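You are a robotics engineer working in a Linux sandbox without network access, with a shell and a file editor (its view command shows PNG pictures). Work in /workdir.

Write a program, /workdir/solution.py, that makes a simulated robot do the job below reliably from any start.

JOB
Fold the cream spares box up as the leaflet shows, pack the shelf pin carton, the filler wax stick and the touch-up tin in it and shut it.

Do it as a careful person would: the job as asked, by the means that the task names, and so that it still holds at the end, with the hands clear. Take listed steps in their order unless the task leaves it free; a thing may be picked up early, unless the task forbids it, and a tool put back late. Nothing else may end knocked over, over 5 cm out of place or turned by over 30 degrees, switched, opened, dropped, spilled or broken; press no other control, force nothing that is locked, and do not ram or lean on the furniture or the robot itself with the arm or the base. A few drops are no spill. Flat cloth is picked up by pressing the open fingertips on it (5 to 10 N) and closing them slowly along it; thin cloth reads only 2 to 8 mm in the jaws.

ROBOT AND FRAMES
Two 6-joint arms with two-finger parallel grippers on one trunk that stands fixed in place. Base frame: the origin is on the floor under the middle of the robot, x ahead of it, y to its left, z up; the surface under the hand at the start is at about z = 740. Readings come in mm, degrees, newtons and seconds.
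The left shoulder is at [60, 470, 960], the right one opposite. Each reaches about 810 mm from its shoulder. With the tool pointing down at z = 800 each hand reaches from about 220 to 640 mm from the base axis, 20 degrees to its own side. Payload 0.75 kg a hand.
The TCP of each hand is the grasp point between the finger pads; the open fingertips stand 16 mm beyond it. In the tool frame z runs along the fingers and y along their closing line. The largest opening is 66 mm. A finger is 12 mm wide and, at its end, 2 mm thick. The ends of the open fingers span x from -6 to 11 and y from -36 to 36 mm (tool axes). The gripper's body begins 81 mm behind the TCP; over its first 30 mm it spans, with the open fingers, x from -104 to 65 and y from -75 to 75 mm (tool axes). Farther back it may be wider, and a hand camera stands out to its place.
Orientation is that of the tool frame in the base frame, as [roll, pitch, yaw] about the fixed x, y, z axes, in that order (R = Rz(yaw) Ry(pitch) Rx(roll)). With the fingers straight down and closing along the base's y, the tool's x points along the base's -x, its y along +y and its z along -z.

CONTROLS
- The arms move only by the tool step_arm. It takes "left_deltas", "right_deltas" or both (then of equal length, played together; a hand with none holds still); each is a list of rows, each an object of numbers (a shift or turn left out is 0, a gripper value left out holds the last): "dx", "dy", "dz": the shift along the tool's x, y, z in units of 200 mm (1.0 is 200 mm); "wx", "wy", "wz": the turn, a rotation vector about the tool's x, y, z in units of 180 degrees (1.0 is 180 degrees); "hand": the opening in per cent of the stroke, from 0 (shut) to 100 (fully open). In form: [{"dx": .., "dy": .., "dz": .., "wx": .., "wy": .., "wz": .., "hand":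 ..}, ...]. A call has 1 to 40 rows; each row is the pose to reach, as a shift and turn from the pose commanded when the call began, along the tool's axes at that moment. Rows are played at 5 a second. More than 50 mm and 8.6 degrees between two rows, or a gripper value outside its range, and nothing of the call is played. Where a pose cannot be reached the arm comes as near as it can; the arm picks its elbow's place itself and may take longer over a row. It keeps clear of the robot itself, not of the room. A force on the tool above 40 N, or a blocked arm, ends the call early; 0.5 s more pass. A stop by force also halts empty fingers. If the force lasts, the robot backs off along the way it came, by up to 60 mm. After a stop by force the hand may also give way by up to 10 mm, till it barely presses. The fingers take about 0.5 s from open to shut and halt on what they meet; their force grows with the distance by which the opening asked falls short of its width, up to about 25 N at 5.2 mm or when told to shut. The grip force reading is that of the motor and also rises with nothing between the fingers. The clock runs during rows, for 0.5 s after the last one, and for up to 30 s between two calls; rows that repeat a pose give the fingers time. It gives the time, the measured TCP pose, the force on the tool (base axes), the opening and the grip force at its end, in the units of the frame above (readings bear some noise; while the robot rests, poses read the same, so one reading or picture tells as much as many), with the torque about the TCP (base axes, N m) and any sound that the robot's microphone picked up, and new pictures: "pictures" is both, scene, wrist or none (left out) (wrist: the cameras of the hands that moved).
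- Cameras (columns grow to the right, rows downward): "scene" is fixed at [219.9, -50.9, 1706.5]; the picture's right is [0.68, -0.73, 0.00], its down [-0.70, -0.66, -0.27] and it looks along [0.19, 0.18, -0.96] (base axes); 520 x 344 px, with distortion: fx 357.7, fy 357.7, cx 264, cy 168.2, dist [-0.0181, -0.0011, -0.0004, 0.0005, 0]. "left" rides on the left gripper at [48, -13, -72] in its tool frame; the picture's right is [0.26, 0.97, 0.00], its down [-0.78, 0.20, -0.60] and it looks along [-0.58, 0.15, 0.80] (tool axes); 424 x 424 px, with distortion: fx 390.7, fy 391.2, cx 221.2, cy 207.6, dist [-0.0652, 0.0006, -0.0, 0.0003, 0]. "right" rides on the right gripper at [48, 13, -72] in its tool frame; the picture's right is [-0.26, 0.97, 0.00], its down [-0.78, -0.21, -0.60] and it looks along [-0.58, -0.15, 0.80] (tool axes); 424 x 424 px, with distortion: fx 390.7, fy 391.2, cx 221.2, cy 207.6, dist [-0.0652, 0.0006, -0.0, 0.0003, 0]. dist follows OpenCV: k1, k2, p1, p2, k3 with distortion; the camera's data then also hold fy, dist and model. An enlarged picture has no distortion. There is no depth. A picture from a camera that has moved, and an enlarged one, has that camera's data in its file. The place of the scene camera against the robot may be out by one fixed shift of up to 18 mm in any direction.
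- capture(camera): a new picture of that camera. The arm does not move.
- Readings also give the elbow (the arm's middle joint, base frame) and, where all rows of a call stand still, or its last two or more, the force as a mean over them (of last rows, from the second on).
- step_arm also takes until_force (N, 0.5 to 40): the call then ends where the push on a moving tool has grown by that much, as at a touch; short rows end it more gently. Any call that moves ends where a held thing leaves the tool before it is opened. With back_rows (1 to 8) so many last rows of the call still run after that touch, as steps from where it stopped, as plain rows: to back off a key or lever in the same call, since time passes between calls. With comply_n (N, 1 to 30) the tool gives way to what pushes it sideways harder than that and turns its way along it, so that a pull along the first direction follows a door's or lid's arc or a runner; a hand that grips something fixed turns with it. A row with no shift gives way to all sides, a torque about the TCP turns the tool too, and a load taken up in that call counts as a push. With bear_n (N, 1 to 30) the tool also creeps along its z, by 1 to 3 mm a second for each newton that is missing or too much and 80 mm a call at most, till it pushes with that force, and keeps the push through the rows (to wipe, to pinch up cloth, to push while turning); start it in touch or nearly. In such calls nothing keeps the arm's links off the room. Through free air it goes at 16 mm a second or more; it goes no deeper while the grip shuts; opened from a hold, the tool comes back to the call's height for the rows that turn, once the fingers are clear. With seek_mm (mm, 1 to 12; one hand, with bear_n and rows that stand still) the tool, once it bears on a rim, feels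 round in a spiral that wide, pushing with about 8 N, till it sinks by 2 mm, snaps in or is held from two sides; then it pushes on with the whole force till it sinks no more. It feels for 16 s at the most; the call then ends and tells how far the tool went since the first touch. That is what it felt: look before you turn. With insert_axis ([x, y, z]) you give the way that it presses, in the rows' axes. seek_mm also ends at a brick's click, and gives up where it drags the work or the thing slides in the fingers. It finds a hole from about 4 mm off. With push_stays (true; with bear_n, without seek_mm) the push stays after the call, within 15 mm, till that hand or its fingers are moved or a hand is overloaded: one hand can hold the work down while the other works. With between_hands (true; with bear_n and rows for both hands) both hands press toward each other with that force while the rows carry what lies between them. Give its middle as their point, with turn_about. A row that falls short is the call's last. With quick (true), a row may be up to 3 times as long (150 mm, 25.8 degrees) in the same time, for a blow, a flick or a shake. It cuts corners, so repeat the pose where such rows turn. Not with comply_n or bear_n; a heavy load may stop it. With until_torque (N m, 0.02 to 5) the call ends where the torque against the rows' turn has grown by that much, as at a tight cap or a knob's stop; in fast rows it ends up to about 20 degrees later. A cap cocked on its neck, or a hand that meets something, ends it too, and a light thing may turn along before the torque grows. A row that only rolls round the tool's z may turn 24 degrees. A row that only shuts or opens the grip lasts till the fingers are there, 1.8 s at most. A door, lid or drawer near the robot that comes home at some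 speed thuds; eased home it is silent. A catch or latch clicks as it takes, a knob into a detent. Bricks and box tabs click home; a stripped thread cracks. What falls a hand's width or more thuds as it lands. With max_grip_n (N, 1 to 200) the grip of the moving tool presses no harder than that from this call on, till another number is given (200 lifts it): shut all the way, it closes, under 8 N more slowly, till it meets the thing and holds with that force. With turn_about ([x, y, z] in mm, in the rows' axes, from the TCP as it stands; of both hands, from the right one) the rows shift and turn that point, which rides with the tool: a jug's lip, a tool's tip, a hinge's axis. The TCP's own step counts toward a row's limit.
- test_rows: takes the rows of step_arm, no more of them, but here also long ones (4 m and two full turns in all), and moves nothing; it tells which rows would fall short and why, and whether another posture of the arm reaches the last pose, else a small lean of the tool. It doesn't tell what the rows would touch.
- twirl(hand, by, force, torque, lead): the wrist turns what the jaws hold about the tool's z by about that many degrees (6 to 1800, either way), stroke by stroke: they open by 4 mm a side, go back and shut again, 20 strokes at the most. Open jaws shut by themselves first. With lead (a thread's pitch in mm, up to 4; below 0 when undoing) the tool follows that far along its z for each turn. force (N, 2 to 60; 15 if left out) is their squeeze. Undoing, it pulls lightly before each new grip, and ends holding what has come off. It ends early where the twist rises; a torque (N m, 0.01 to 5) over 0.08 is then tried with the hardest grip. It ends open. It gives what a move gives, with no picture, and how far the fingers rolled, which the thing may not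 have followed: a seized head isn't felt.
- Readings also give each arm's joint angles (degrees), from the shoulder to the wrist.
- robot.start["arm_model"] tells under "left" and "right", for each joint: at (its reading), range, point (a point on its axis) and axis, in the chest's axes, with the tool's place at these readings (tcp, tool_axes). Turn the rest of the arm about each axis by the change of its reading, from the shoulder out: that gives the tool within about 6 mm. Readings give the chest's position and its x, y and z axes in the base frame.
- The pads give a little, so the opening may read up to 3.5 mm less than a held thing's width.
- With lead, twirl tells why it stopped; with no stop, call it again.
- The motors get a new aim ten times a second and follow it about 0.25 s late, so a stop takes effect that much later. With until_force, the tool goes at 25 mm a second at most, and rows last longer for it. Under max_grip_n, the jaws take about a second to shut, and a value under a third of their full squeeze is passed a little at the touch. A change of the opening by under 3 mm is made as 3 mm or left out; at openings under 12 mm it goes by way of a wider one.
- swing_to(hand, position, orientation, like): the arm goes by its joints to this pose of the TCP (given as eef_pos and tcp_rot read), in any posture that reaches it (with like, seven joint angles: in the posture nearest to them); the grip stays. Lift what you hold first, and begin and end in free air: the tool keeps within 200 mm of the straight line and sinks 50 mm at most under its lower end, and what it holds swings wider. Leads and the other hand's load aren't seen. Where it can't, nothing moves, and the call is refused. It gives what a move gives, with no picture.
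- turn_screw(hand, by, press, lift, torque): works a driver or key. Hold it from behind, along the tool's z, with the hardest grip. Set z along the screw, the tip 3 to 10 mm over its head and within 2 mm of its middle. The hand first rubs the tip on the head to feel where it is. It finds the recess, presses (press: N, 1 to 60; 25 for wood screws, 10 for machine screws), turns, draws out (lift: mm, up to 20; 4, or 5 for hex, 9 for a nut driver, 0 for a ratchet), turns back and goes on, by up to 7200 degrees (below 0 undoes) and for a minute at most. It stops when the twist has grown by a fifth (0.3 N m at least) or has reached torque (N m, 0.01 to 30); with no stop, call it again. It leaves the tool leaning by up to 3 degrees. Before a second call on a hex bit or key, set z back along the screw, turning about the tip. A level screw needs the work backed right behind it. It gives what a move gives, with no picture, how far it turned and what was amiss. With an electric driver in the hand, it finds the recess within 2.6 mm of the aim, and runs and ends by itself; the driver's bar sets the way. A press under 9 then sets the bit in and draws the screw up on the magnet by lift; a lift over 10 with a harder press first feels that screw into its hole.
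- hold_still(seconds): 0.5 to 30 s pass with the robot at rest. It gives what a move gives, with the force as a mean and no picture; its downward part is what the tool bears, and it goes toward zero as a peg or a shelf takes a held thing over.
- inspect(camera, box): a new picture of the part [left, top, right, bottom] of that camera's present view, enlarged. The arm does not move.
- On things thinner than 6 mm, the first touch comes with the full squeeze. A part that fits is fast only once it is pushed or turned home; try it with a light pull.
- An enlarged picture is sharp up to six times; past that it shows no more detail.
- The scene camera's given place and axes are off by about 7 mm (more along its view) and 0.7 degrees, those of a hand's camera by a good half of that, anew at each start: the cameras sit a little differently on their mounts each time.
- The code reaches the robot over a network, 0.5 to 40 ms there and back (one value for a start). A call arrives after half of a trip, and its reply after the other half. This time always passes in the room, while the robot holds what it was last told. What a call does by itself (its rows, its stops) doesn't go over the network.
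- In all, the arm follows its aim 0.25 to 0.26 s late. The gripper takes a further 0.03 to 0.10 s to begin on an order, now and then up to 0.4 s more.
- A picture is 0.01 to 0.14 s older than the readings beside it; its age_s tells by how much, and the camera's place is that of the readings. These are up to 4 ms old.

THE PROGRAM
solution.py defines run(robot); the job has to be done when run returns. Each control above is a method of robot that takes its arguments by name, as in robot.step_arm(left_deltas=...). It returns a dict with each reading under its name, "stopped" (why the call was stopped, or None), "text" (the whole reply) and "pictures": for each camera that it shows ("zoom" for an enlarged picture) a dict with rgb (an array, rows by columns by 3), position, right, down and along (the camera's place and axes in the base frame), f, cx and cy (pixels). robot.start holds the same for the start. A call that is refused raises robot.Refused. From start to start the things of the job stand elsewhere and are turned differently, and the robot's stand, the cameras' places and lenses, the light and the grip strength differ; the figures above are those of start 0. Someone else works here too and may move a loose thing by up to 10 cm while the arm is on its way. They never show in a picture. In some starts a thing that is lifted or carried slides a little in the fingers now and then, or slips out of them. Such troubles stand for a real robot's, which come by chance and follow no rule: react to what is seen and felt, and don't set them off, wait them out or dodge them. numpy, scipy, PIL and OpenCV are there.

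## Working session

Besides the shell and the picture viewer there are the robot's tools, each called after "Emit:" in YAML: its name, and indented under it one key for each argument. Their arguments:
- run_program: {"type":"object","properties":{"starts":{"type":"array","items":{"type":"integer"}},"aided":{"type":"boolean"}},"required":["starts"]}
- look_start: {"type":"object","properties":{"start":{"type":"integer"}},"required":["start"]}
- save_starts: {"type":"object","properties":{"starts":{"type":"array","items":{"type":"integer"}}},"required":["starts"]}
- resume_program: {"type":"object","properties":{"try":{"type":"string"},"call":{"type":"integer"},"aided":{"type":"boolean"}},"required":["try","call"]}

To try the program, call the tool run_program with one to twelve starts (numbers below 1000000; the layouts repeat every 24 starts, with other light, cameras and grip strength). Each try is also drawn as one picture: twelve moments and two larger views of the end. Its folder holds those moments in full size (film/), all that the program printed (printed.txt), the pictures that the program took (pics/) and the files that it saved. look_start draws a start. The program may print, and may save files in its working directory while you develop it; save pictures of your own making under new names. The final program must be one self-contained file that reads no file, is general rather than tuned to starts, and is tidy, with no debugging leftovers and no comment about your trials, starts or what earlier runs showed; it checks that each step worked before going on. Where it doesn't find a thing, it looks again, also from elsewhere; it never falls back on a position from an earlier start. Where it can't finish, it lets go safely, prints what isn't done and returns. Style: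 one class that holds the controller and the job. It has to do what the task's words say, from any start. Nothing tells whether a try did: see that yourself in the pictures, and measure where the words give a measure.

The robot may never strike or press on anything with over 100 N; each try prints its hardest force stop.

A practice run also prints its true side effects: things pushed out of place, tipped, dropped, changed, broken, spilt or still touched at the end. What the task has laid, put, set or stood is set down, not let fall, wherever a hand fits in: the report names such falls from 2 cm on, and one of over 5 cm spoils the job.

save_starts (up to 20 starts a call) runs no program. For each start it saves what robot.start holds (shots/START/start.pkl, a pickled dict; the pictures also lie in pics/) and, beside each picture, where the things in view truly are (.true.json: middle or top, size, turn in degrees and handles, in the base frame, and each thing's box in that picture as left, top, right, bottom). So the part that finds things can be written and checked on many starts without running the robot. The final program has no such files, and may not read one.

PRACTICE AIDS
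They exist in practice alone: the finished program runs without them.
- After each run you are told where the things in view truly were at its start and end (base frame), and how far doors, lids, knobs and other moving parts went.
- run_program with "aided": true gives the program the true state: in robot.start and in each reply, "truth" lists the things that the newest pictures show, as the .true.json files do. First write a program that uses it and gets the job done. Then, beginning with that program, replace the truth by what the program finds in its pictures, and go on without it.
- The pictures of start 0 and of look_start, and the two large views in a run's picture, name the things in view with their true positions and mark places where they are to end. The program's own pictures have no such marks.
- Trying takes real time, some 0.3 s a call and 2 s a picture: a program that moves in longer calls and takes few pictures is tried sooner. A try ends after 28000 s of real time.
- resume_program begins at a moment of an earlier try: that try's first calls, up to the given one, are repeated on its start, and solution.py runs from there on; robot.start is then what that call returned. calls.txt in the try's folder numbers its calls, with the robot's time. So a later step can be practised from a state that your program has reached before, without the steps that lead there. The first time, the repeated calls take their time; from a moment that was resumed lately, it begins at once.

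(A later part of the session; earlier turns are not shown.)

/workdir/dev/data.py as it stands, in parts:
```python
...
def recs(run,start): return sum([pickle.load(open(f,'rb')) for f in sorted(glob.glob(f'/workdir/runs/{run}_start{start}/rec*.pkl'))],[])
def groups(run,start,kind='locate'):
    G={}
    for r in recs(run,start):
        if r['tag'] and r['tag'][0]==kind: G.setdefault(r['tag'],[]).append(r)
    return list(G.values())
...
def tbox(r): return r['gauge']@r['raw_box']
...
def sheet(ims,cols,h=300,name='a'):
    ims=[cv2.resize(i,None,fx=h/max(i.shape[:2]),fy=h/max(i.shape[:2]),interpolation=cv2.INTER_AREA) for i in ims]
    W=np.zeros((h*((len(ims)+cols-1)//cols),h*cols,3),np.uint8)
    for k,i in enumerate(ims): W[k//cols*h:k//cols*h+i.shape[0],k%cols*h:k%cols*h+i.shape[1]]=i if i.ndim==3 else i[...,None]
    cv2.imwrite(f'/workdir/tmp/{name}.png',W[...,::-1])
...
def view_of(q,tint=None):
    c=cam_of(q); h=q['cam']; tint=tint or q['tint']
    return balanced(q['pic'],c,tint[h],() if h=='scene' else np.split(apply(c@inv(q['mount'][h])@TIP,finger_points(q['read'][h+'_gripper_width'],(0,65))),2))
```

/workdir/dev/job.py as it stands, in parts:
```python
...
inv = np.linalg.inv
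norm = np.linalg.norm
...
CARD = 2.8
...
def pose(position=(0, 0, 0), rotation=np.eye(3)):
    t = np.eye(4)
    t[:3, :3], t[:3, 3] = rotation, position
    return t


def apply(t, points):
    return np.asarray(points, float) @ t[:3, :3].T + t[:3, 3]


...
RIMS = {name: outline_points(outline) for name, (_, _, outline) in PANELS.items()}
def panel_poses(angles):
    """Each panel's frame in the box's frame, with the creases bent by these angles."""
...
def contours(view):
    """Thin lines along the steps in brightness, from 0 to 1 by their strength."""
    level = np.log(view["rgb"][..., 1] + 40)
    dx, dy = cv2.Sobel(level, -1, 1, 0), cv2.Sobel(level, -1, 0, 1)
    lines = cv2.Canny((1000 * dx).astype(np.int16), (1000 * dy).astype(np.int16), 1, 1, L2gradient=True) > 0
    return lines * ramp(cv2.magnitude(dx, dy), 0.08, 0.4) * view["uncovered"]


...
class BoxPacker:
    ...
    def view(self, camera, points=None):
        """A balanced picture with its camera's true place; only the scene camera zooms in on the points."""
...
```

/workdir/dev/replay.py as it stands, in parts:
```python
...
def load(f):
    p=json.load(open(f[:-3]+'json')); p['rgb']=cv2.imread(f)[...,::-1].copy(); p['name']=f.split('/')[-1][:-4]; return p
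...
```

View /workdir/tmp/a.png

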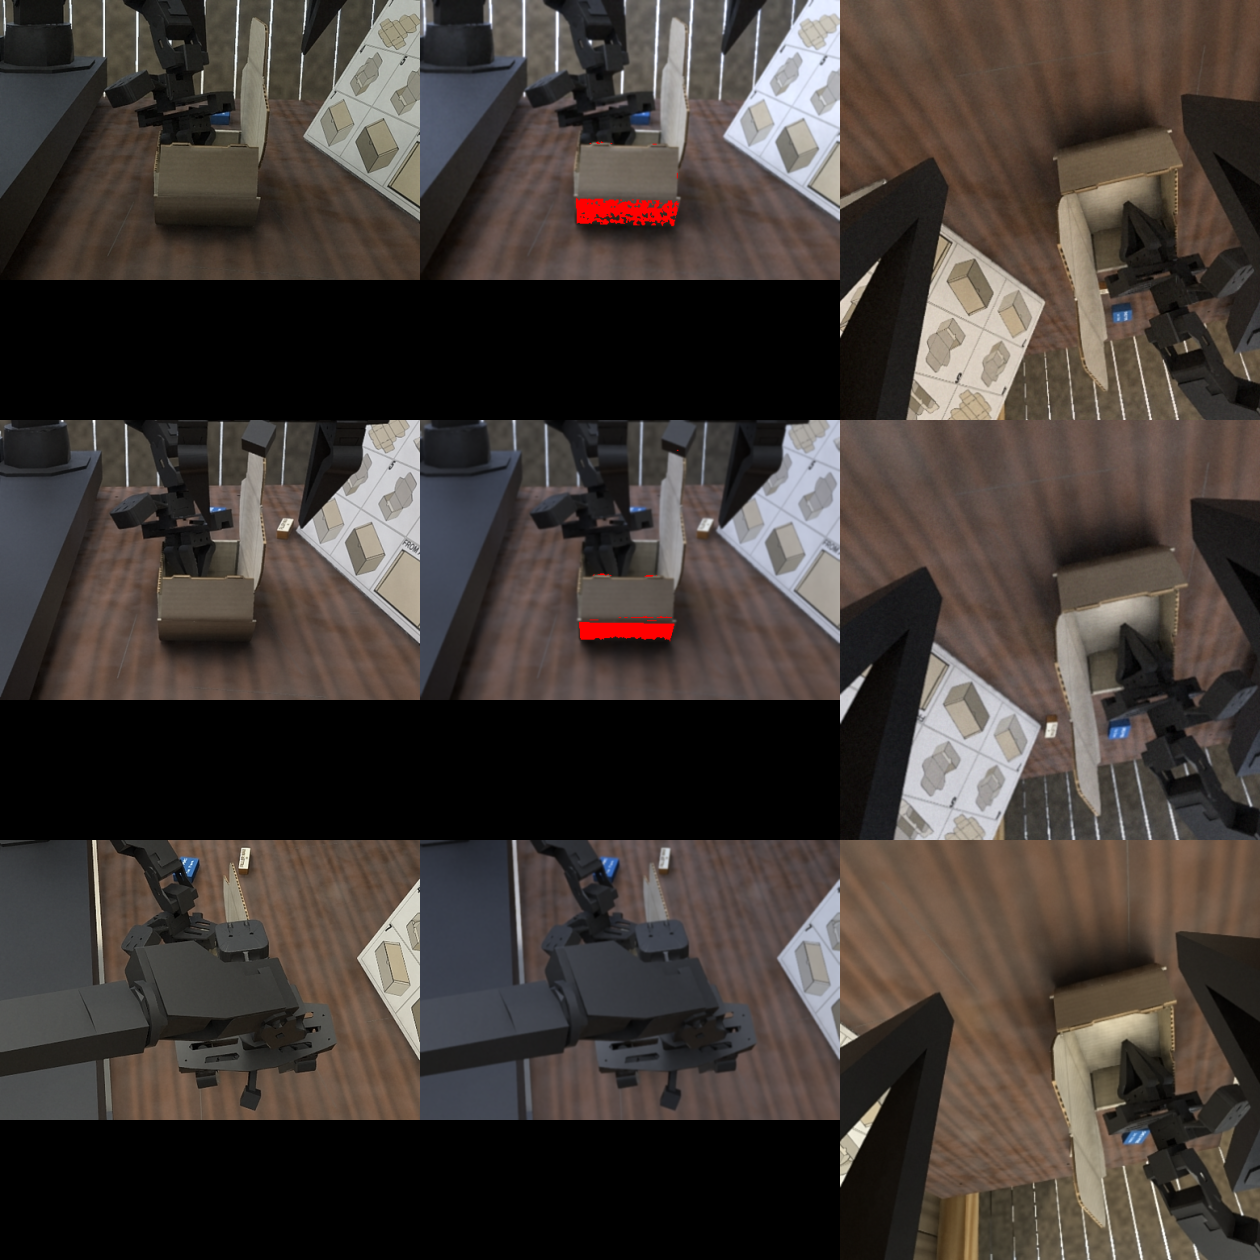

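```bash
cd /workdir/dev && for s in 321 5001 5011 358; do echo == $s; grep -E ' T |DO (move|pack)' ../runs/094_start$s/log.txt | cut -c1-110 | head -28; done; cat cams.py
```

```text
== 321
[71 74s] ? T shelf pin carton scene 0.24 [-39.3  12.1  78.4]
[72 74s] ? T shelf pin carton scene 0.08 [-377.   309.2   56.4]
[75 77s] ? T shelf pin carton left 0.54 [ 9.2 -0.8 -1.6]
[83 88s] ? T filler wax stick scene 0.47 [-0.5 -7.3  0.4]
[90 98s] ? T touch-up tin scene 0.08 [-329.1  -55.     0. ]
[91 98s]   T touch-up tin scene 0.62 [-1.3  0.3  0. ]
[95 104s] DO move aside the shelf pin carton 1
[100 108s]   T shelf pin carton left 0.76 [-0.6 -1.3 -1.6]
[103 110s]   T shelf pin carton left 0.73 [-1.8 -1.3 -1.6]
[121 128s] ? T shelf pin carton scene 0.52 [-43.1  -0.9   2.4]
[128 132s]   T filler wax stick scene 0.38 [-0.1 -3.2  0.4]
[131 137s] ? T filler wax stick scene 0.51 [-0.5 -7.3  0.4]
[141 145s]   T touch-up tin scene 0.67 [-1.8  0.7  0. ]
[141 145s] DO move aside the touch-up tin 1
[146 159s]   T touch-up tin right 0.74 [-0.8 -0.2  0. ]
[149 161s] ? T touch-up tin right 0.13 [-12.5  -1.6   0. ]
[152 164s]   T touch-up tin scene 0.68 [-0.6  0.6  0. ]
[156 178s]   T touch-up tin right 0.79 [ 0.5 -0.4  0. ]
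[159 180s]   T touch-up tin right 0.77 [-0.   0.1  0. ]
[177 197s]   T touch-up tin scene 0.69 [0.2 1.  0. ]
== 5001
[71 74s] ? T shelf pin carton scene 0.26 [-31.1   4.9  88.3]
[78 83s] ? T filler wax stick scene 0.19 [ 26.7  16.3 -85.7]
[79 83s] ? T filler wax stick scene 0.09 [-304.9  354.8   26.3]
[82 86s]   T filler wax stick left 0.39 [ 3.9 -0.2 -3.7]
[90 98s] ? T touch-up tin scene 0.08 [-433.6 -249.4    0. ]
[91 98s]   T touch-up tin scene 0.68 [-1.4 -0.3  0. ]
[95 104s] DO move aside the shelf pin carton 1
[100 109s]   T shelf pin carton left 0.6 [ 0.5 -0.4  0.3]
[106 117s]   T shelf pin carton left 0.68 [-1.9  0.3 -1.7]
[109 119s]   T shelf pin carton left 0.65 [-1.7 -0.4 -1.7]
[127 137s] ? T shelf pin carton scene 0.38 [-31.   -2.8   5.3]
[130 142s] ? T shelf pin carton scene 0.13 [-21.3   3.6   5.3]
[131 142s] ? T shelf pin carton scene 0.08 [-588.8   47.9  -82.7]
[134 145s] ? T shelf pin carton left 0.42 [11.6 -0.4 87.3]
[146 155s] ? T filler wax stick scene 0.39 [-1.6 44.   0.3]
[149 160s] ? T filler wax stick scene 0.19 [ 26.5  17.8 -83.7]
[150 160s] ? T filler wax stick scene 0.09 [-304.9  354.8   26.3]
[153 163s] ? T filler wax stick left 0.39 [ 4.1 -1.7 -7.7]
[158 171s] DO move aside the filler wax stick 1
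[163 175s]   T filler wax stick left 0.8 [0.3 0.3 0.3]
[166 177s]   T filler wax stick left 0.56 [-1.6 -0.5  0.3]
[184 199s]   T filler wax stick scene 0.7 [ 1.  -0.2  0.3]
[191 202s]   T touch-up tin scene 0.68 [-0.4  0.3  0. ]
[191 202s] DO move aside the touch-up tin 1
[196 216s]   T touch-up tin right 0.71 [-0.9  0.7  0. ]
[199 218s]   T touch-up tin right 0.67 [-1.4 -0.3  0. ]
[217 235s]   T touch-up tin scene 0.57 [-2.1  0.4  0. ]
== 5011
[71 73s] ? T shelf pin carton scene 0.42 [-12.7  -0.3  86. ]
[78 83s]   T filler wax stick scene 0.61 [ 2.7  0.8 -2. ]
[85 93s] ? T touch-up tin scene 0.08 [ 121.  -445.4    0. ]
[86 93s]   T touch-up tin scene 0.55 [-0.4  0.9  0. ]
[90 99s] DO move aside the shelf pin carton 1
[95 104s]   T shelf pin carton left 0.76 [ 2.1 -0.9  0. ]
[101 112s]   T shelf pin carton left 0.76 [2.  1.4 0. ]
[104 114s]   T shelf pin carton left 0.68 [2.6 1.6 0. ]
[122 133s] ? T shelf pin carton scene 0.5 [8.  0.3 2. ]
[129 137s]   T filler wax stick scene 0.56 [0.2 0.6 2. ]
[129 137s] DO move aside the filler wax stick 1
[134 142s]   T filler wax stick left 0.56 [-2.6 -1.   0. ]
[137 144s]   T filler wax stick left 0.58 [-0.5 -0.3  0. ]
[155 161s]   T filler wax stick scene 0.67 [-0.2 -0.8  0. ]
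[162 165s]   T touch-up tin scene 0.79 [-0.7  0.3  0. ]
[730 1083s]   T shelf pin carton box 0.0 [-296.2 -124.9   32.2]
[730 1083s] DO pack the shelf pin carton 1
[734 1087s]   T shelf pin carton left 0.76 [-0.2 -2.   0. ]
[737 1090s]   T shelf pin carton left 0.73 [-1.5 -1.5  0. ]
[755 1112s]   T shelf pin carton box 0.0 [-26.6  -7.4 -86.6]
[755 1112s] DO pack the shelf pin carton 2
[759 1118s] ? T shelf pin carton left 0.07 [-79.9 -18.4  89. ]
[762 1122s] ? T shelf pin carton scene 0.06 [-70.9  64.3  -1. ]
[765 1126s] ? T shelf pin carton scene 0.08 [-44.6  84.7  89. ]
[766 1126s] ? T shelf pin carton scene 0.08 [ 200.9 -304.4   31. ]
[769 1129s] ? T shelf pin carton left 0.08 [ 47.7 430.9 -27. ]
[773 1133s] ? T shelf pin carton left 0.08 [ 51.7 292.5 -25. ]
[777 1137s] ? T shelf pin carton left 0.08 [-61.8 319.5  53. ]
== 358
[71 76s]   T shelf pin carton scene 0.55 [ 2.  -0.1 -0.5]
[78 86s]   T filler wax stick scene 0.52 [-1.  -1.4 -0.5]
[85 96s] ? T touch-up tin scene 0.08 [-34.5 480.1   0. ]
[86 96s]   T touch-up tin scene 0.72 [-0.6  0.2  0. ]
[90 102s] DO move aside the shelf pin carton 1
[95 107s]   T shelf pin carton left 0.72 [ 2.6 -0.4 -0.5]
[98 110s]   T shelf pin carton left 0.65 [ 4.7 -0.1 -0.5]
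[116 134s]   T shelf pin carton scene 0.58 [-4.8 -0.3 -0.5]
[123 138s]   T filler wax stick scene 0.52 [4.6 2.6 3.5]
[129 141s]   T touch-up tin scene 0.58 [ 0.5 -2.1  0. ]
[684 1067s]   T shelf pin carton box 0.0 [278.9 155.6   5.7]
[684 1067s] DO pack the shelf pin carton 1
[688 1073s]   T shelf pin carton left 0.75 [-1.5 -1.5 -0.5]
[691 1075s]   T shelf pin carton left 0.67 [-2.2 -1.3 -0.5]
[710 1106s]   T shelf pin carton box 0.82 [1.1 0.4 0.5]
[717 1111s]   T filler wax stick box 0.04 [147.7 264.6  27.5]
[717 1111s] DO pack the filler wax stick 1
[721 1116s]   T filler wax stick left 0.76 [-0.3 -1.1 -0.5]
[724 1119s]   T filler wax stick left 0.63 [-1.  -1.4 -0.5]
[742 1148s] ? T filler wax stick box 0.59 [ -7.8 -14.3  -2.5]
[749 1152s]   T touch-up tin box 0.0 [ 20.9 421.6   0. ]
[749 1152s] DO pack the touch-up tin 1
[753 1157s]   T touch-up tin right 0.75 [ 0.5 -0.1  0. ]
[756 1159s]   T touch-up tin right 0.73 [0.8 0.6 0. ]
[774 1187s]   T touch-up tin box 0.84 [0.5 0.5 0. ]
import json,glob
seen={}
for f in glob.glob('/workdir/shots/*/pics/000_scene.json'):
    n=int(f.split('/')[3]); p=json.load(open(f)); seen[n]=[round(x) for x in p['position']],round(p['f'])
print(len(seen),'high',sum(p[2]>1900 for p,f in seen.values()))
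for n,(p,f) in sorted(seen.items()):
    if abs(p[1])>420 or not -100<p[0]<350 or not 1640<p[2]<2150: print(n,n%24,p,f)
```

```bash
cd /workdir/dev && python - <<'E'
from data import *
R=recs('094',321)
for r in R[:1]+[r for r in R if r['cam']=='scene'][1:4]:
    p=r['pic']; print({k:(np.round(v,3) if k!='rgb' else v.shape) for k,v in p.items() if k not in('model',) and not isinstance(v,str)})
import glob
print([ (d[14:],len(glob.glob(d+'/rec*.pkl'))) for d in sorted(glob.glob('/workdir/runs/*')) if glob.glob(d+'/rec*.pkl')])
E
```

```text
{'position': array([ 315. , -766.5, 1035.9]), 'right': array([1.   , 0.022, 0.   ]), 'down': array([ 0.005, -0.215, -0.977]), 'along': array([-0.022,  0.976, -0.215]), 'f': np.float64(459.2), 'cx': np.float64(264.0), 'cy': np.float64(168.2), 'fy': np.float64(459.3), 'dist': array([-0.018, -0.001, -0.   ,  0.   ,  0.   ]), 'age_s': np.float64(0.03), 'rgb': (344, 520, 3)}
{'position': array([ 315. , -766.5, 1035.9]), 'right': array([1.   , 0.022, 0.   ]), 'down': array([ 0.005, -0.215, -0.977]), 'along': array([-0.022,  0.976, -0.215]), 'f': np.float64(980.0), 'cx': np.float64(254.7), 'cy': np.float64(47.4), 'age_s': np.float64(0.035), 'rgb': (347, 520, 3)}
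{'position': array([ 315. , -766.5, 1035.9]), 'right': array([1.   , 0.022, 0.   ]), 'down': array([ 0.005, -0.215, -0.977]), 'along': array([-0.022,  0.976, -0.215]), 'f': np.float64(459.2), 'cx': np.float64(264.0), 'cy': np.float64(168.2), 'fy': np.float64(459.3), 'dist': array([-0.018, -0.001, -0.   ,  0.   ,  0.   ]), 'age_s': np.float64(0.03), 'rgb': (344, 520, 3)}
{'position': array([ 315. , -766.5, 1035.9]), 'right': array([1.   , 0.022, 0.   ]), 'down': array([ 0.005, -0.215, -0.977]), 'along': array([-0.022,  0.976, -0.215]), 'f': np.float64(980.0), 'cx': np.float64(254.7), 'cy': np.float64(47.4), 'age_s': np.float64(0.015), 'rgb': (347, 520, 3)}
[('005_start18', 1), ('006_start15', 1), ('006_start16', 1), ('006_start18', 1), ('007_start5', 1), ('008_start5', 1), ('009_start5', 1), ('010_start5', 1), ('011_start5', 1), ('012_start5', 1), ('013_start5', 1), ('014_start5', 1), ('015_start5', 1), ('016_start5', 1), ('017_start114', 1), ('017_start138', 1), ('017_start162', 1), ('017_start18', 1), ('017_start186', 1), ('017_start42', 1), ('017_start66', 1), ('017_start90', 1), ('018_start18', 1), ('019_start18', 1), ('020_start18', 1), ('021_start18', 1), ('022_start114', 1), ('022_start138', 1), ('022_start18', 1), ('022_start42', 1), ('022_start66', 1), ('022_start90', 1), ('023_start18', 1), ('024_start114', 1), ('024_start138', 1), ('024_start18', 1), ('024_start42', 1), ('024_start66', 1), ('024_start90', 1), ('025_start18', 1), ('025_start42', 1), ('026_start18', 1), ('027_start18', 1), ('028_start18', 1), ('029_start18', 1), ('030_start18', 1), ('031_start18', 1), ('032_start18', 1), ('033_start18', 1), ('034_start18', 1), ('035_start18', 1), ('036_start18', 1), ('037_start18', 1), ('038_start18', 1), ('039_start18', 1), ('040_start18', 1), ('041_start18', 1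), ('043_start18', 1), ('044_start18', 1), ('045_start18', 1), ('046_start18', 1), ('047_start18', 1), ('048_start18', 1), ('049_start18', 1), ('050_start18', 1), ('051_start18', 1), ('053_start0', 1), ('053_start1', 1), ('053_start12', 1), ('053_start13', 1), ('053_start19', 1), ('053_start2', 1), ('053_start22', 1), ('053_start8', 1), ('056_start1', 1), ('057_start10', 9), ('057_start13', 9), ('057_start2', 10), ('057_start3', 11), ('057_start4', 10), ('057_start6', 9), ('057_start7', 10), ('057_start8', 10), ('058_start3', 2), ('059_start1', 10), ('059_start11', 10), ('059_start15', 10), ('059_start16', 9), ('059_start17', 9), ('059_start18', 10), ('059_start19', 11), ('059_start21', 10), ('059_start22', 9), ('059_start23', 9), ('059_start29', 9), ('059_start33', 10), ('061_start250', 1), ('061_start254', 1), ('064_start250', 1), ('066_start250', 1), ('067_start250', 1), ('068_start250', 1), ('069_start250', 1), ('070_start250', 1), ('072_start250', 1), ('073_start250', 1), ('074_start250', 1), ('075_start250', 1), ('076_start250', 1), ('077_start250', 1), ('078_start250', 1), ('085_start2421', 1), ('086_start2421', 1), ('094_start317', 9), ('094_start321', 8), ('094_start358', 10), ('094_start5001', 9), ('094_start5011', 12), ('094_start5015', 10)]
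```

```bash
cd /workdir/dev && cat > t_mis3.py <<'E'
from data import *
from multiprocessing import Pool
def sk(view, box, poses):
    frames = inv(view["camera"]) @ box @ np.array(list(poses.values()))
    rims = [apply(frame, RIMS[name]) for name, frame in zip(poses, frames)]
    distance = (frames[:, :3, 2] * frames[:, :3, 3]).sum(1)
    toward = -np.sign(distance)[:, None] * frames[:, :3, 2]
    height, firsts = np.vstack(rims) @ toward.T + abs(distance), np.cumsum([0, *map(len, rims[:-1])])
    may_hide = (np.maximum.reduceat(height, firsts) > 1.5) & (np.minimum.reduceat(height, firsts).T < -1.5)
    drawing, left = np.zeros(view["wood"].shape, np.uint8), np.ones(len(rims))
    for _ in rims:
        i = (may_hide @ left - 100 * left).argmin()
        left[i] = 0
        if rims[i][:, 2].max() > 10:
            faces = [(rims[i] + side * CARD / 2 * toward[i]) @ view["lens"].T for side in (-1, 1)]
            back, front = [(16 * p[:, :2] / np.maximum(p[:, 2:], 10)).astype(np.int32) for p in faces]
            z=view['camera'][2,:3]@toward[i]
            cv2.polylines(drawing, [back], True, 0, 2, shift=4)
            cv2.fillPoly(drawing, [front], 3 if z>.3 else 2 if z>-.25 else 1, shift=4)
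            cv2.polylines(drawing, [front], True, 0, 2, shift=4)
    return drawing
def one(d):
    out=[]
    run,st=d[14:].split('_start')
    for g in groups(run,st):
        k=[i for i,r in enumerate(g) if r['cam']=='scene']; g=g[:k[1]] if len(k)>1 else g
        r=g[-1]
        if r['gauge'] is None: continue
        V=[view_of(q) for q in g]; T=np.zeros((4,3,3,2)); W=np.zeros(3)
        for a,sh in enumerate(((0,0,0),(15,15,0),(-50,0,0),(0,-40,0))):
            for b,v in enumerate(V):
                m=sk(v,tbox(r)@pose(sh),panel_poses({**r['angles'],**r['known']}))
                W[b]=(norm(v['camera'][:3,3]-tbox(r)[:3,3])/v['f'])**2
                for c in range(3): T[a,b,c]=(v['wood'][m==c+1]>.99).sum(),v['card'][m==c+1].sum()
        out.append((r['step'],r['n'],r['where'],T,W))
    return d[14:],out
pickle.dump(Pool(2).map(one,sorted(glob.glob('/workdir/runs/05[79]_*')+glob.glob('/workdir/runs/094_*'))),open('/workdir/tmp/mis3.pkl','wb'))
E
time python t_mis3.py
cat > t_mis4.py <<'E'
import pickle,numpy as np
np.set_printoptions(precision=3,suppress=True,linewidth=220)
def f(x,e=50): return (x[...,0]+e)/(x.sum(-1)+e)
var={'scene':lambda T,W:f(T[:,0].sum(1)),'all':lambda T,W:f((T*W[None,:,None,None]).sum((1,2))),'notdown':lambda T,W:f((T*W[None,:,None,None])[:,:,1:].sum((1,2))),'up':lambda T,W:f((T*W[None,:,None,None])[:,:,2:].sum((1,2))),'notdown_px':lambda T,W:f(T[:,:,1:].sum((1,2)))}
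for d,o in pickle.load(open('/workdir/tmp/mis3.pkl','rb')):
    M=np.array([[v(T,W) for v in var.values()] for _,_,_,T,W in o])
    print(d,len(o),'max true',M[:,:,0].max(0),'p10 off21',np.percentile(M[:,:,1],10,0),'min off50/40',M[:,:,2:].min((0,2)))
E
python t_mis4.py
```

```text
057_start10 67 max true [0.02  0.027 0.027 0.029 0.023] p10 off21 [0.056 0.062 0.062 0.032 0.057] min off50/40 [0.064 0.067 0.067 0.068 0.073]
057_start13 67 max true [0.008 0.006 0.006 0.02  0.007] p10 off21 [0.039 0.056 0.056 0.028 0.059] min off50/40 [0.063 0.062 0.062 0.056 0.062]
057_start2 68 max true [0.013 0.011 0.011 0.019 0.011] p10 off21 [0.069 0.058 0.058 0.035 0.052] min off50/40 [0.072 0.075 0.075 0.022 0.067]
057_start3 76 max true [0.013 0.008 0.008 0.025 0.009] p10 off21 [0.052 0.063 0.063 0.036 0.064] min off50/40 [0.084 0.071 0.071 0.011 0.055]
057_start4 70 max true [1.    0.467 0.467 0.184 0.164] p10 off21 [0.077 0.065 0.065 0.041 0.066] min off50/40 [0.038 0.036 0.036 0.02  0.036]
057_start6 68 max true [0.006 0.006 0.006 0.015 0.005] p10 off21 [0.041 0.052 0.052 0.024 0.055] min off50/40 [0.074 0.081 0.081 0.014 0.07 ]
057_start7 68 max true [0.008 0.006 0.006 0.017 0.006] p10 off21 [0.051 0.065 0.065 0.027 0.061] min off50/40 [0.073 0.075 0.075 0.071 0.073]
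057_start8 56 max true [0.007 0.01  0.01  0.044 0.009] p10 off21 [0.061 0.061 0.061 0.022 0.054] min off50/40 [0.075 0.069 0.069 0.016 0.064]
059_start1 70 max true [0.005 0.007 0.007 0.017 0.005] p10 off21 [0.076 0.082 0.082 0.028 0.077] min off50/40 [0.028 0.033 0.033 0.033 0.035]
059_start11 71 max true [0.004 0.008 0.008 0.026 0.008] p10 off21 [0.036 0.052 0.052 0.024 0.055] min off50/40 [0.07  0.077 0.077 0.015 0.072]
059_start15 70 max true [0.008 0.01  0.01  0.021 0.009] p10 off21 [0.082 0.079 0.079 0.035 0.074] min off50/40 [0.044 0.052 0.052 0.028 0.055]
059_start16 67 max true [0.013 0.008 0.008 0.018 0.01 ] p10 off21 [0.056 0.066 0.066 0.033 0.066] min off50/40 [0.072 0.087 0.087 0.046 0.08 ]
059_start17 68 max true [0.004 0.008 0.008 0.014 0.01 ] p10 off21 [0.067 0.066 0.066 0.022 0.056] min off50/40 [0.059 0.066 0.066 0.038 0.059]
059_start18 70 max true [0.012 0.008 0.008 0.023 0.007] p10 off21 [0.071 0.076 0.076 0.038 0.069] min off50/40 [0.063 0.07  0.07  0.02  0.052]
059_start19 72 max true [0.008 0.007 0.007 0.021 0.011] p10 off21 [0.062 0.054 0.054 0.017 0.049] min off50/40 [0.064 0.067 0.067 0.011 0.047]
059_start21 69 max true [0.01  0.007 0.007 0.018 0.007] p10 off21 [0.043 0.054 0.054 0.03  0.058] min off50/40 [0.067 0.073 0.073 0.017 0.059]
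059_start22 68 max true [0.01  0.009 0.009 0.022 0.007] p10 off21 [0.06  0.07  0.07  0.026 0.066] min off50/40 [0.08  0.084 0.084 0.034 0.081]
059_start23 69 max true [0.017 0.022 0.022 0.026 0.021] p10 off21 [0.055 0.071 0.071 0.027 0.069] min off50/40 [0.061 0.068 0.068 0.069 0.082]
059_start29 70 max true [0.005 0.006 0.006 0.013 0.01 ] p10 off21 [0.038 0.054 0.054 0.023 0.057] min off50/40 [0.069 0.074 0.074 0.041 0.065]
059_start33 70 max true [0.008 0.007 0.007 0.015 0.006] p10 off21 [0.054 0.062 0.062 0.027 0.056] min off50/40 [0.037 0.036 0.036 0.036 0.036]
094_start317 66 max true [0.02  0.023 0.015 0.027 0.01 ] p10 off21 [0.049 0.055 0.055 0.024 0.058] min off50/40 [0.084 0.074 0.074 0.008 0.042]
094_start321 51 max true [0.302 0.154 0.018 0.013 0.013] p10 off21 [0.063 0.062 0.062 0.06  0.061] min off50/40 [0.004 0.012 0.012 0.003 0.008]
094_start358 71 max true [0.019 0.161 0.008 0.029 0.008] p10 off21 [0.048 0.065 0.065 0.02  0.065] min off50/40 [0.058 0.07  0.07  0.004 0.053]
094_start5001 52 max true [0.287 0.157 0.012 0.013 0.01 ] p10 off21 [0.067 0.064 0.064 0.052 0.064] min off50/40 [0.015 0.013 0.013 0.002 0.01 ]
094_start5011 57 max true [0.065 0.305 0.008 0.013 0.008] p10 off21 [0.109 0.069 0.069 0.009 0.063] min off50/40 [0.088 0.055 0.055 0.002 0.027]
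094_start5015 70 max true [0.004 0.018 0.011 0.017 0.015] p10 off21 [0.058 0.066 0.066 0.032 0.068] min off50/40 [0.077 0.079 0.079 0.018 0.068]
real	0m56.293s
user	1m39.406s
sys	0m4.950s
```

```bash
cd /workdir/dev && for s in 5011 358 317 5015; do echo == $s; grep -E '\? V' ../runs/094_start$s/log.txt | cut -c1-150 | head -24; done
```

```text
== 5011
[189 201s] ? V is_square/locate mis=0.029 [ 0.4  0.8 -0.1]
[241 269s] ? V is_bent/locate mis=0.025 [ 0.8  0.9 -0.2] LBE=0/0
[592 850s] ? V roll_side/locate mis=0.004 [ 1.3  0.4 -0.2] LO=50/51 LI=20/9
[650 951s] ? V raise_flap/locate mis=0.010 [ 1.   0.2 -0.5] RI=16/7
[662 976s] ? V roll_side/locate mis=0.072 [-0.6 -0.6 -0.6] RO=46/50 RI=0/8
[665 980s] ? V roll_side/locate mis=0.726 [-137.7   32.3  -19.6] RO=4/50 RI=33/8
[676 998s] ? V is_locked/locate mis=0.034 [-0.   0.8 -0.1] RO=52/50
[684 1012s] ? V roll_side/locate mis=0.035 [-1.6 -0.  -0.1] RO=45/50 RI=2/8
[713 1066s] ? V is_locked/locate mis=0.069 [ 1.   0.8 -0.1] RO=38/90
[718 1071s] ? V is_locked/locate mis=0.057 [ 1.   0.3 -0.1] RO=89/90
[724 1080s] ? V is_square/locate mis=0.025 [ 0.5  0.8 -0.1]
[729 1083s] ? V is_packed/locate mis=0.025 [ 0.5  0.8 -0.1]
[754 1112s] ? V is_packed/locate mis=0.026 [-0.2  0.8 -0. ]
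== 358
[923 1411s] ? V is_tucked_in/locate mis=0.003 [-1.1 -0.1  0. ] LID=90/86 TUCK=102/93 LW=52/92 RW=69/92
[929 1419s] ? V is_tucked_in/locate mis=0.002 [-1.1 -0.1  0. ] LID=90/86 TUCK=102/93 LW=49/92 RW=68/92
[943 1452s] ? V is_tucked_in/locate mis=0.002 [-0.8 -0.6  0.2] LID=92/92 TUCK=103/88 LW=58/92 RW=76/92
== 317
[855 1285s] ? V is_tucked_in/locate mis=0.002 [ 0.3 -0.1 -0.2] LID=90/87 TUCK=108/93 LW=51/92 RW=90/91
[861 1293s] ? V is_tucked_in/locate mis=0.002 [ 0.7 -0.6 -0.2] LID=90/87 TUCK=108/93 LW=51/92 RW=90/91
[875 1325s] ? V is_tucked_in/locate mis=0.002 [ 0.1 -0.2  0.2] LID=90/92 TUCK=108/88 LW=50/92 RW=112/91
== 5015
[908 1364s] ? V is_tucked_in/locate mis=0.003 [ 1.1 -0.7 -0.5] LID=92/87 TUCK=126/92 LW=76/92 RW=84/92
[914 1372s] ? V is_tucked_in/locate mis=0.002 [ 1.1 -0.2 -0.3] LID=92/87 TUCK=106/92 LW=180/92 RW=84/92
[928 1404s] ? V is_tucked_in/locate mis=0.002 [ 1.1 -0.2 -0.3] LID=92/92 TUCK=106/88 LW=180/92 RW=83/92
```

```bash
cd /workdir/dev && cat parts/1_arm.py; cat build.sh final.sh ed.py
```

```text
"""Folds the spares box from its flat blank, packs the carton, the wax stick and the tin in it, and shuts it.

Units are mm, degrees and newtons; poses are 4 x 4 matrices. The box's frame lies under the middle of its base,
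with u to its right, v toward its lid and w up.
"""
import re
from contextlib import contextmanager, suppress
from functools import partial
from itertools import combinations, product

import cv2
import numpy as np
from scipy.ndimage import map_coordinates
from scipy.optimize import least_squares
from scipy.spatial import cKDTree
from scipy.spatial.transform import Rotation

inv = np.linalg.inv
norm = np.linalg.norm
SIDE = {"left": -1, "right": 1}
OTHER = {"left": "right", "right": "left"}
TABLE = 740.0
CARD = 2.8
X, Y, Z = np.eye(3)


def vec(*values):
    return np.array(values, float)


def unit(v):
    return np.asarray(v, float) / norm(v)


def turn(axis, degrees):
    x, y, z = unit(axis)
    k = np.array([[0, -z, y], [z, 0, -x], [-y, x, 0]])
    a = np.radians(degrees)
    return np.eye(3) + np.sin(a) * k + (1 - np.cos(a)) * k @ k


def rotvec(matrix):
    return Rotation.from_matrix(matrix).as_rotvec(degrees=True)


def axes(z, x):
    """The rotation with this z axis whose x axis lies nearest to x."""
    z = unit(z)
    x = unit(np.asarray(x, float) - z * np.dot(x, z))
    return np.c_[x, np.cross(z, x), z]


def pose(position=(0, 0, 0), rotation=np.eye(3)):
    t = np.eye(4)
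    t[:3, :3], t[:3, 3] = rotation, position
    return t


def apply(t, points):
    return np.asarray(points, float) @ t[:3, :3].T + t[:3, 3]


def nudge(t, step):
    """t shifted (mm) and turned (degrees) in its own axes."""
    return t @ pose(step[:3], Rotation.from_rotvec(step[3:], degrees=True).as_matrix())


def blend(a, b, share):
    spin = Rotation.from_rotvec(share * rotvec(a[:3, :3].T @ b[:3, :3]), degrees=True)
    return pose(a[:3, 3] + share * (b[:3, 3] - a[:3, 3]), a[:3, :3] @ spin.as_matrix())


def lattice(low, high, step):
    lines = [np.linspace(a, b, int(np.ceil((b - a) / step)) + 1) for a, b in zip(low, high)]
    return np.stack(np.meshgrid(*lines), -1).reshape(-1, 3)


def within(outline, points):
    """Which points lie inside the polygon, seen along z."""
    a, b, p = outline[:, None, :2], np.roll(outline, -1, 0)[:, None, :2], points[None, :, :2]
    spans = (a[..., 1] > p[..., 1]) != (b[..., 1] > p[..., 1])
    crossing = a[..., 0] + (p[..., 1] - a[..., 1]) * (b[..., 0] - a[..., 0]) / (b[..., 1] - a[..., 1] + 1e-9)
    return (spans & (p[..., 0] < crossing)).sum(0) % 2 == 1


# ---- arm
TIP = pose((2.95, 0, 16.5))
FLANGE = np.array([[0, 0, 1], [0, 1, 0], [-1, 0, 0.0]])
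UPPER, FORE, HAND = vec(59.55, 0, 300), 300.0, 199.7
JOINT_LOW = vec(-175, -104, 2, -175, -105, -175)
JOINT_HIGH = vec(175, 70, 178, 175, 126, 175)
# How far each joint yields to its own weight, to friction and to a load: degrees, or degrees per N m.
SAG = vec(0, 0.16, 0.18, 0.9, 0.55, 0)
STICTION = vec(0.24, 0.1, 0.16, 0.12, 0.14, 0.33)
LOAD_STICTION = vec(0, 0.095, 0.085, 0, 0, 0)
SOFTNESS = vec(0.67, 0.235, 0.225, 0.8, 0.62, 4.0)
# How far off these may be: the joints' readings, the hand camera's place and turn, the tilt of the arm's foot.
ARM_ERRORS = vec(1.5, 0.5, 0.7, 3, 3, 3, 6, 6, 8, 0.4, 0.4, 0.4, 0.4, 0.4)


def shoulder(hand):
    return vec(60, -470 * SIDE[hand], 960)


def linkage(hand, joints):
    """The TCP's pose, and a point and the axis of each joint."""
    g = SIDE[hand]
    s = shoulder(hand)
    r1 = turn(Z, g * joints[0])
    r2 = r1 @ turn(Y, joints[1])
    r3 = r2 @ turn(Y, joints[2] - 90)
    r4 = r3 @ turn(X, g * joints[3])
    r5 = r4 @ turn(Y, joints[4])
    r6 = r5 @ turn(X, g * joints[5])
    elbow = s + r2 @ UPPER
    wrist = elbow + FORE * r3[:, 0]
    return (pose(wrist + HAND * r6[:, 0], r6 @ FLANGE),
            np.array([s, s, elbow, wrist, wrist, wrist]),
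            np.array([g * Z, r1[:, 1], r1[:, 1], g * r3[:, 0], r4[:, 1], g * r5[:, 0]]))


def forward(hand, joints):
    return linkage(hand, joints)[0]


def stretch(hand, tcp):
    return norm(tcp[:3, 3] - HAND * tcp[:3, 2] - shoulder(hand))


def solve(hand, tcp, near=None):
    """Joint angles for a TCP pose: the wrist posture nearest to near, else bent forward."""
    g = SIDE[hand]
    w = tcp[:3, 3] - HAND * tcp[:3, 2] - shoulder(hand)
    upper, crank = norm(UPPER), np.arctan2(UPPER[0], UPPER[2])
    bend = np.arccos(np.clip((w @ w - upper ** 2 - FORE ** 2) / (2 * upper * FORE), -1, 1))
    lean = np.arctan2(norm(w[:2]), w[2]) - np.arctan2(FORE * np.sin(bend), upper + FORE * np.cos(bend))
    q1, q2, q3 = np.degrees([np.arctan2(w[1], w[0]), lean - crank, bend + crank])
    m = (turn(Z, q1) @ turn(Y, q2 + q3 - 90)).T @ tcp[:3, :3] @ FLANGE.T
    options = [np.r_[g * q1, q2, q3, np.degrees([g * np.arctan2(f * m[1, 0], -f * m[2, 0]),
                                                 f * np.arccos(np.clip(m[0, 0], -1, 1)),
                                                 g * np.arctan2(f * m[0, 1], f * m[0, 2])])] for f in (1, -1)]
    if near is None:
        return options[0]
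    return min(options, key=lambda q: norm((q - near + 180) % 360 - 180))


def weight_torque(hand, joints):
    """The torque that the arm's own weight puts on each joint."""
    tcp, points, joint_axes = linkage(hand, joints)
    torque = np.zeros(6)
    for mass, centre, count in ((0.75, apply(tcp, (-12, 0, -125)), 6), (0.75, (points[2] + points[3]) / 2, 3),
                                (0.8, 0.3 * points[1] + 0.7 * points[2], 2)):
        torque[:count] += (joint_axes * np.cross(centre - points, -9.81e-3 * mass * Z)).sum(1)[:count]
    return torque


def point(heading, elevation, roll=0.0):
    """Tool axes: fingers pointing along heading (degrees from u) and down by elevation; at roll 0 the camera is underneath."""
    return turn(Z, heading) @ turn(Y, elevation - 90) @ axes(-Z, -X) @ turn(Z, roll)


def lean(hand, heading, elevation, roll=0.0):
    """Tool axes as point gives them for the left hand, mirrored for the right."""
    return point(heading, elevation, roll) if hand == "left" else point(180 - heading, elevation, -roll)


def delta(step, opening):
    values = np.r_[step[:3, 3] / 200, rotvec(step[:3, :3]) / 180, np.clip(opening / 0.66, 0, 100)]
    return dict(zip(("dx", "dy", "dz", "wx", "wy", "wz", "hand"), values.tolist()))


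def finger_corner(opening, finger, depth, across, outer):
    """A point on one of a finger's four long edges, depth mm behind its end, in the tool frame."""
    return vec(2.95 + across * (5.1 + 0.264 * depth),
               finger * (opening / 2 + 0.16 + (1.1 + 0.225 * depth if outer else 0.052 * depth)), 16.5 - depth)


def finger_edges(opening):
    rows = []
    for finger in (-1, 1):
        for across, outer, dark in ((-1, False, X), (1, True, -finger * Y)):
            for depth in np.linspace(2, 22, 8):
                point = finger_corner(opening, finger, depth, across, outer)
                rows.append([point, unit(finger_corner(opening, finger, 0, across, outer) - point), dark])
        rows += [[finger_corner(opening, finger, 0, across, False), X, -Z] for across in np.linspace(-0.7, 0.7, 5)]
    return np.array(rows)


def finger_points(opening, depths=(0, 1, 2, 3)):
    """Points on the edges of both fingers at these depths behind their ends, from the fingertips' frame."""
    return np.array([finger_corner(opening + 1.0 * outer, finger, depth, across, outer) - TIP[:3, 3]
                     for finger in (-1, 1) for across in (-1, 1) for outer in (0, 1) for depth in depths])


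def standing(place, rotation, opening=0.0):
    """The fingertip pose whose lowest point is as high as place."""
    return pose(place - Z * (finger_points(opening) @ rotation[2]).min(), rotation)


GRIPPER_BODY = np.vstack([lattice((-21, -75, -128), (15, 75, -85), 12), lattice((-107, -28, -142), (62, 28, -92), 12),
                          lattice((-31, -28, -230), (25, 28, -154), 14)])


#!/bin/bash
cd /workdir/dev && cat parts/[1-8]_*.py > job.py && python3 -c "import job"
#!/bin/bash
cd /workdir/dev && ./build.sh && python3 - <<'PY'
import re
s=open('job.py').read()
s=re.sub(r'\n\n    def log\(self, \*a\):  # DEV\n.*# DEV\n.*# DEV\n','\n',s)
s=''.join(l for l in s.splitlines(True) if '# DEV' not in l)
open('../solution.py','w').write(s)
PY
cd /workdir && python3 -c "import solution" && wc -l solution.py
import os
def P(f): return f if os.path.exists(f) else f'/workdir/dev/parts/{f}.py'
def sub(f,a,b):
    f=P(f); s=open(f).read(); assert s.count(a)==1,(f,a,s.count(a)); open(f,'w').write(s.replace(a,b))
def cut(f,a,b,new):
    f=P(f); s=open(f).read(); i=s.index(a); j=s.index(b,i) if b else len(s); open(f,'w').write(s[:i]+new+s[j:])
```

```bash
cd /workdir/dev && cat > t_low.py <<'E'
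from data import *
ims=[]
g=[g for g in groups('094',5011) if g[0]['tag'][1] in range(706,712)][0]
for r in g[:3]:
    v=view_of(r)
    ims.append(r['pic']['rgb'])
for r in g[:3]:
    v=view_of(r)
    ims.append((np.dstack([v['wood'],v['card'],contours(v)])*255).astype(np.uint8))
sheet(ims,3,420)
E
python t_low.py
```

```text
(no output)
```

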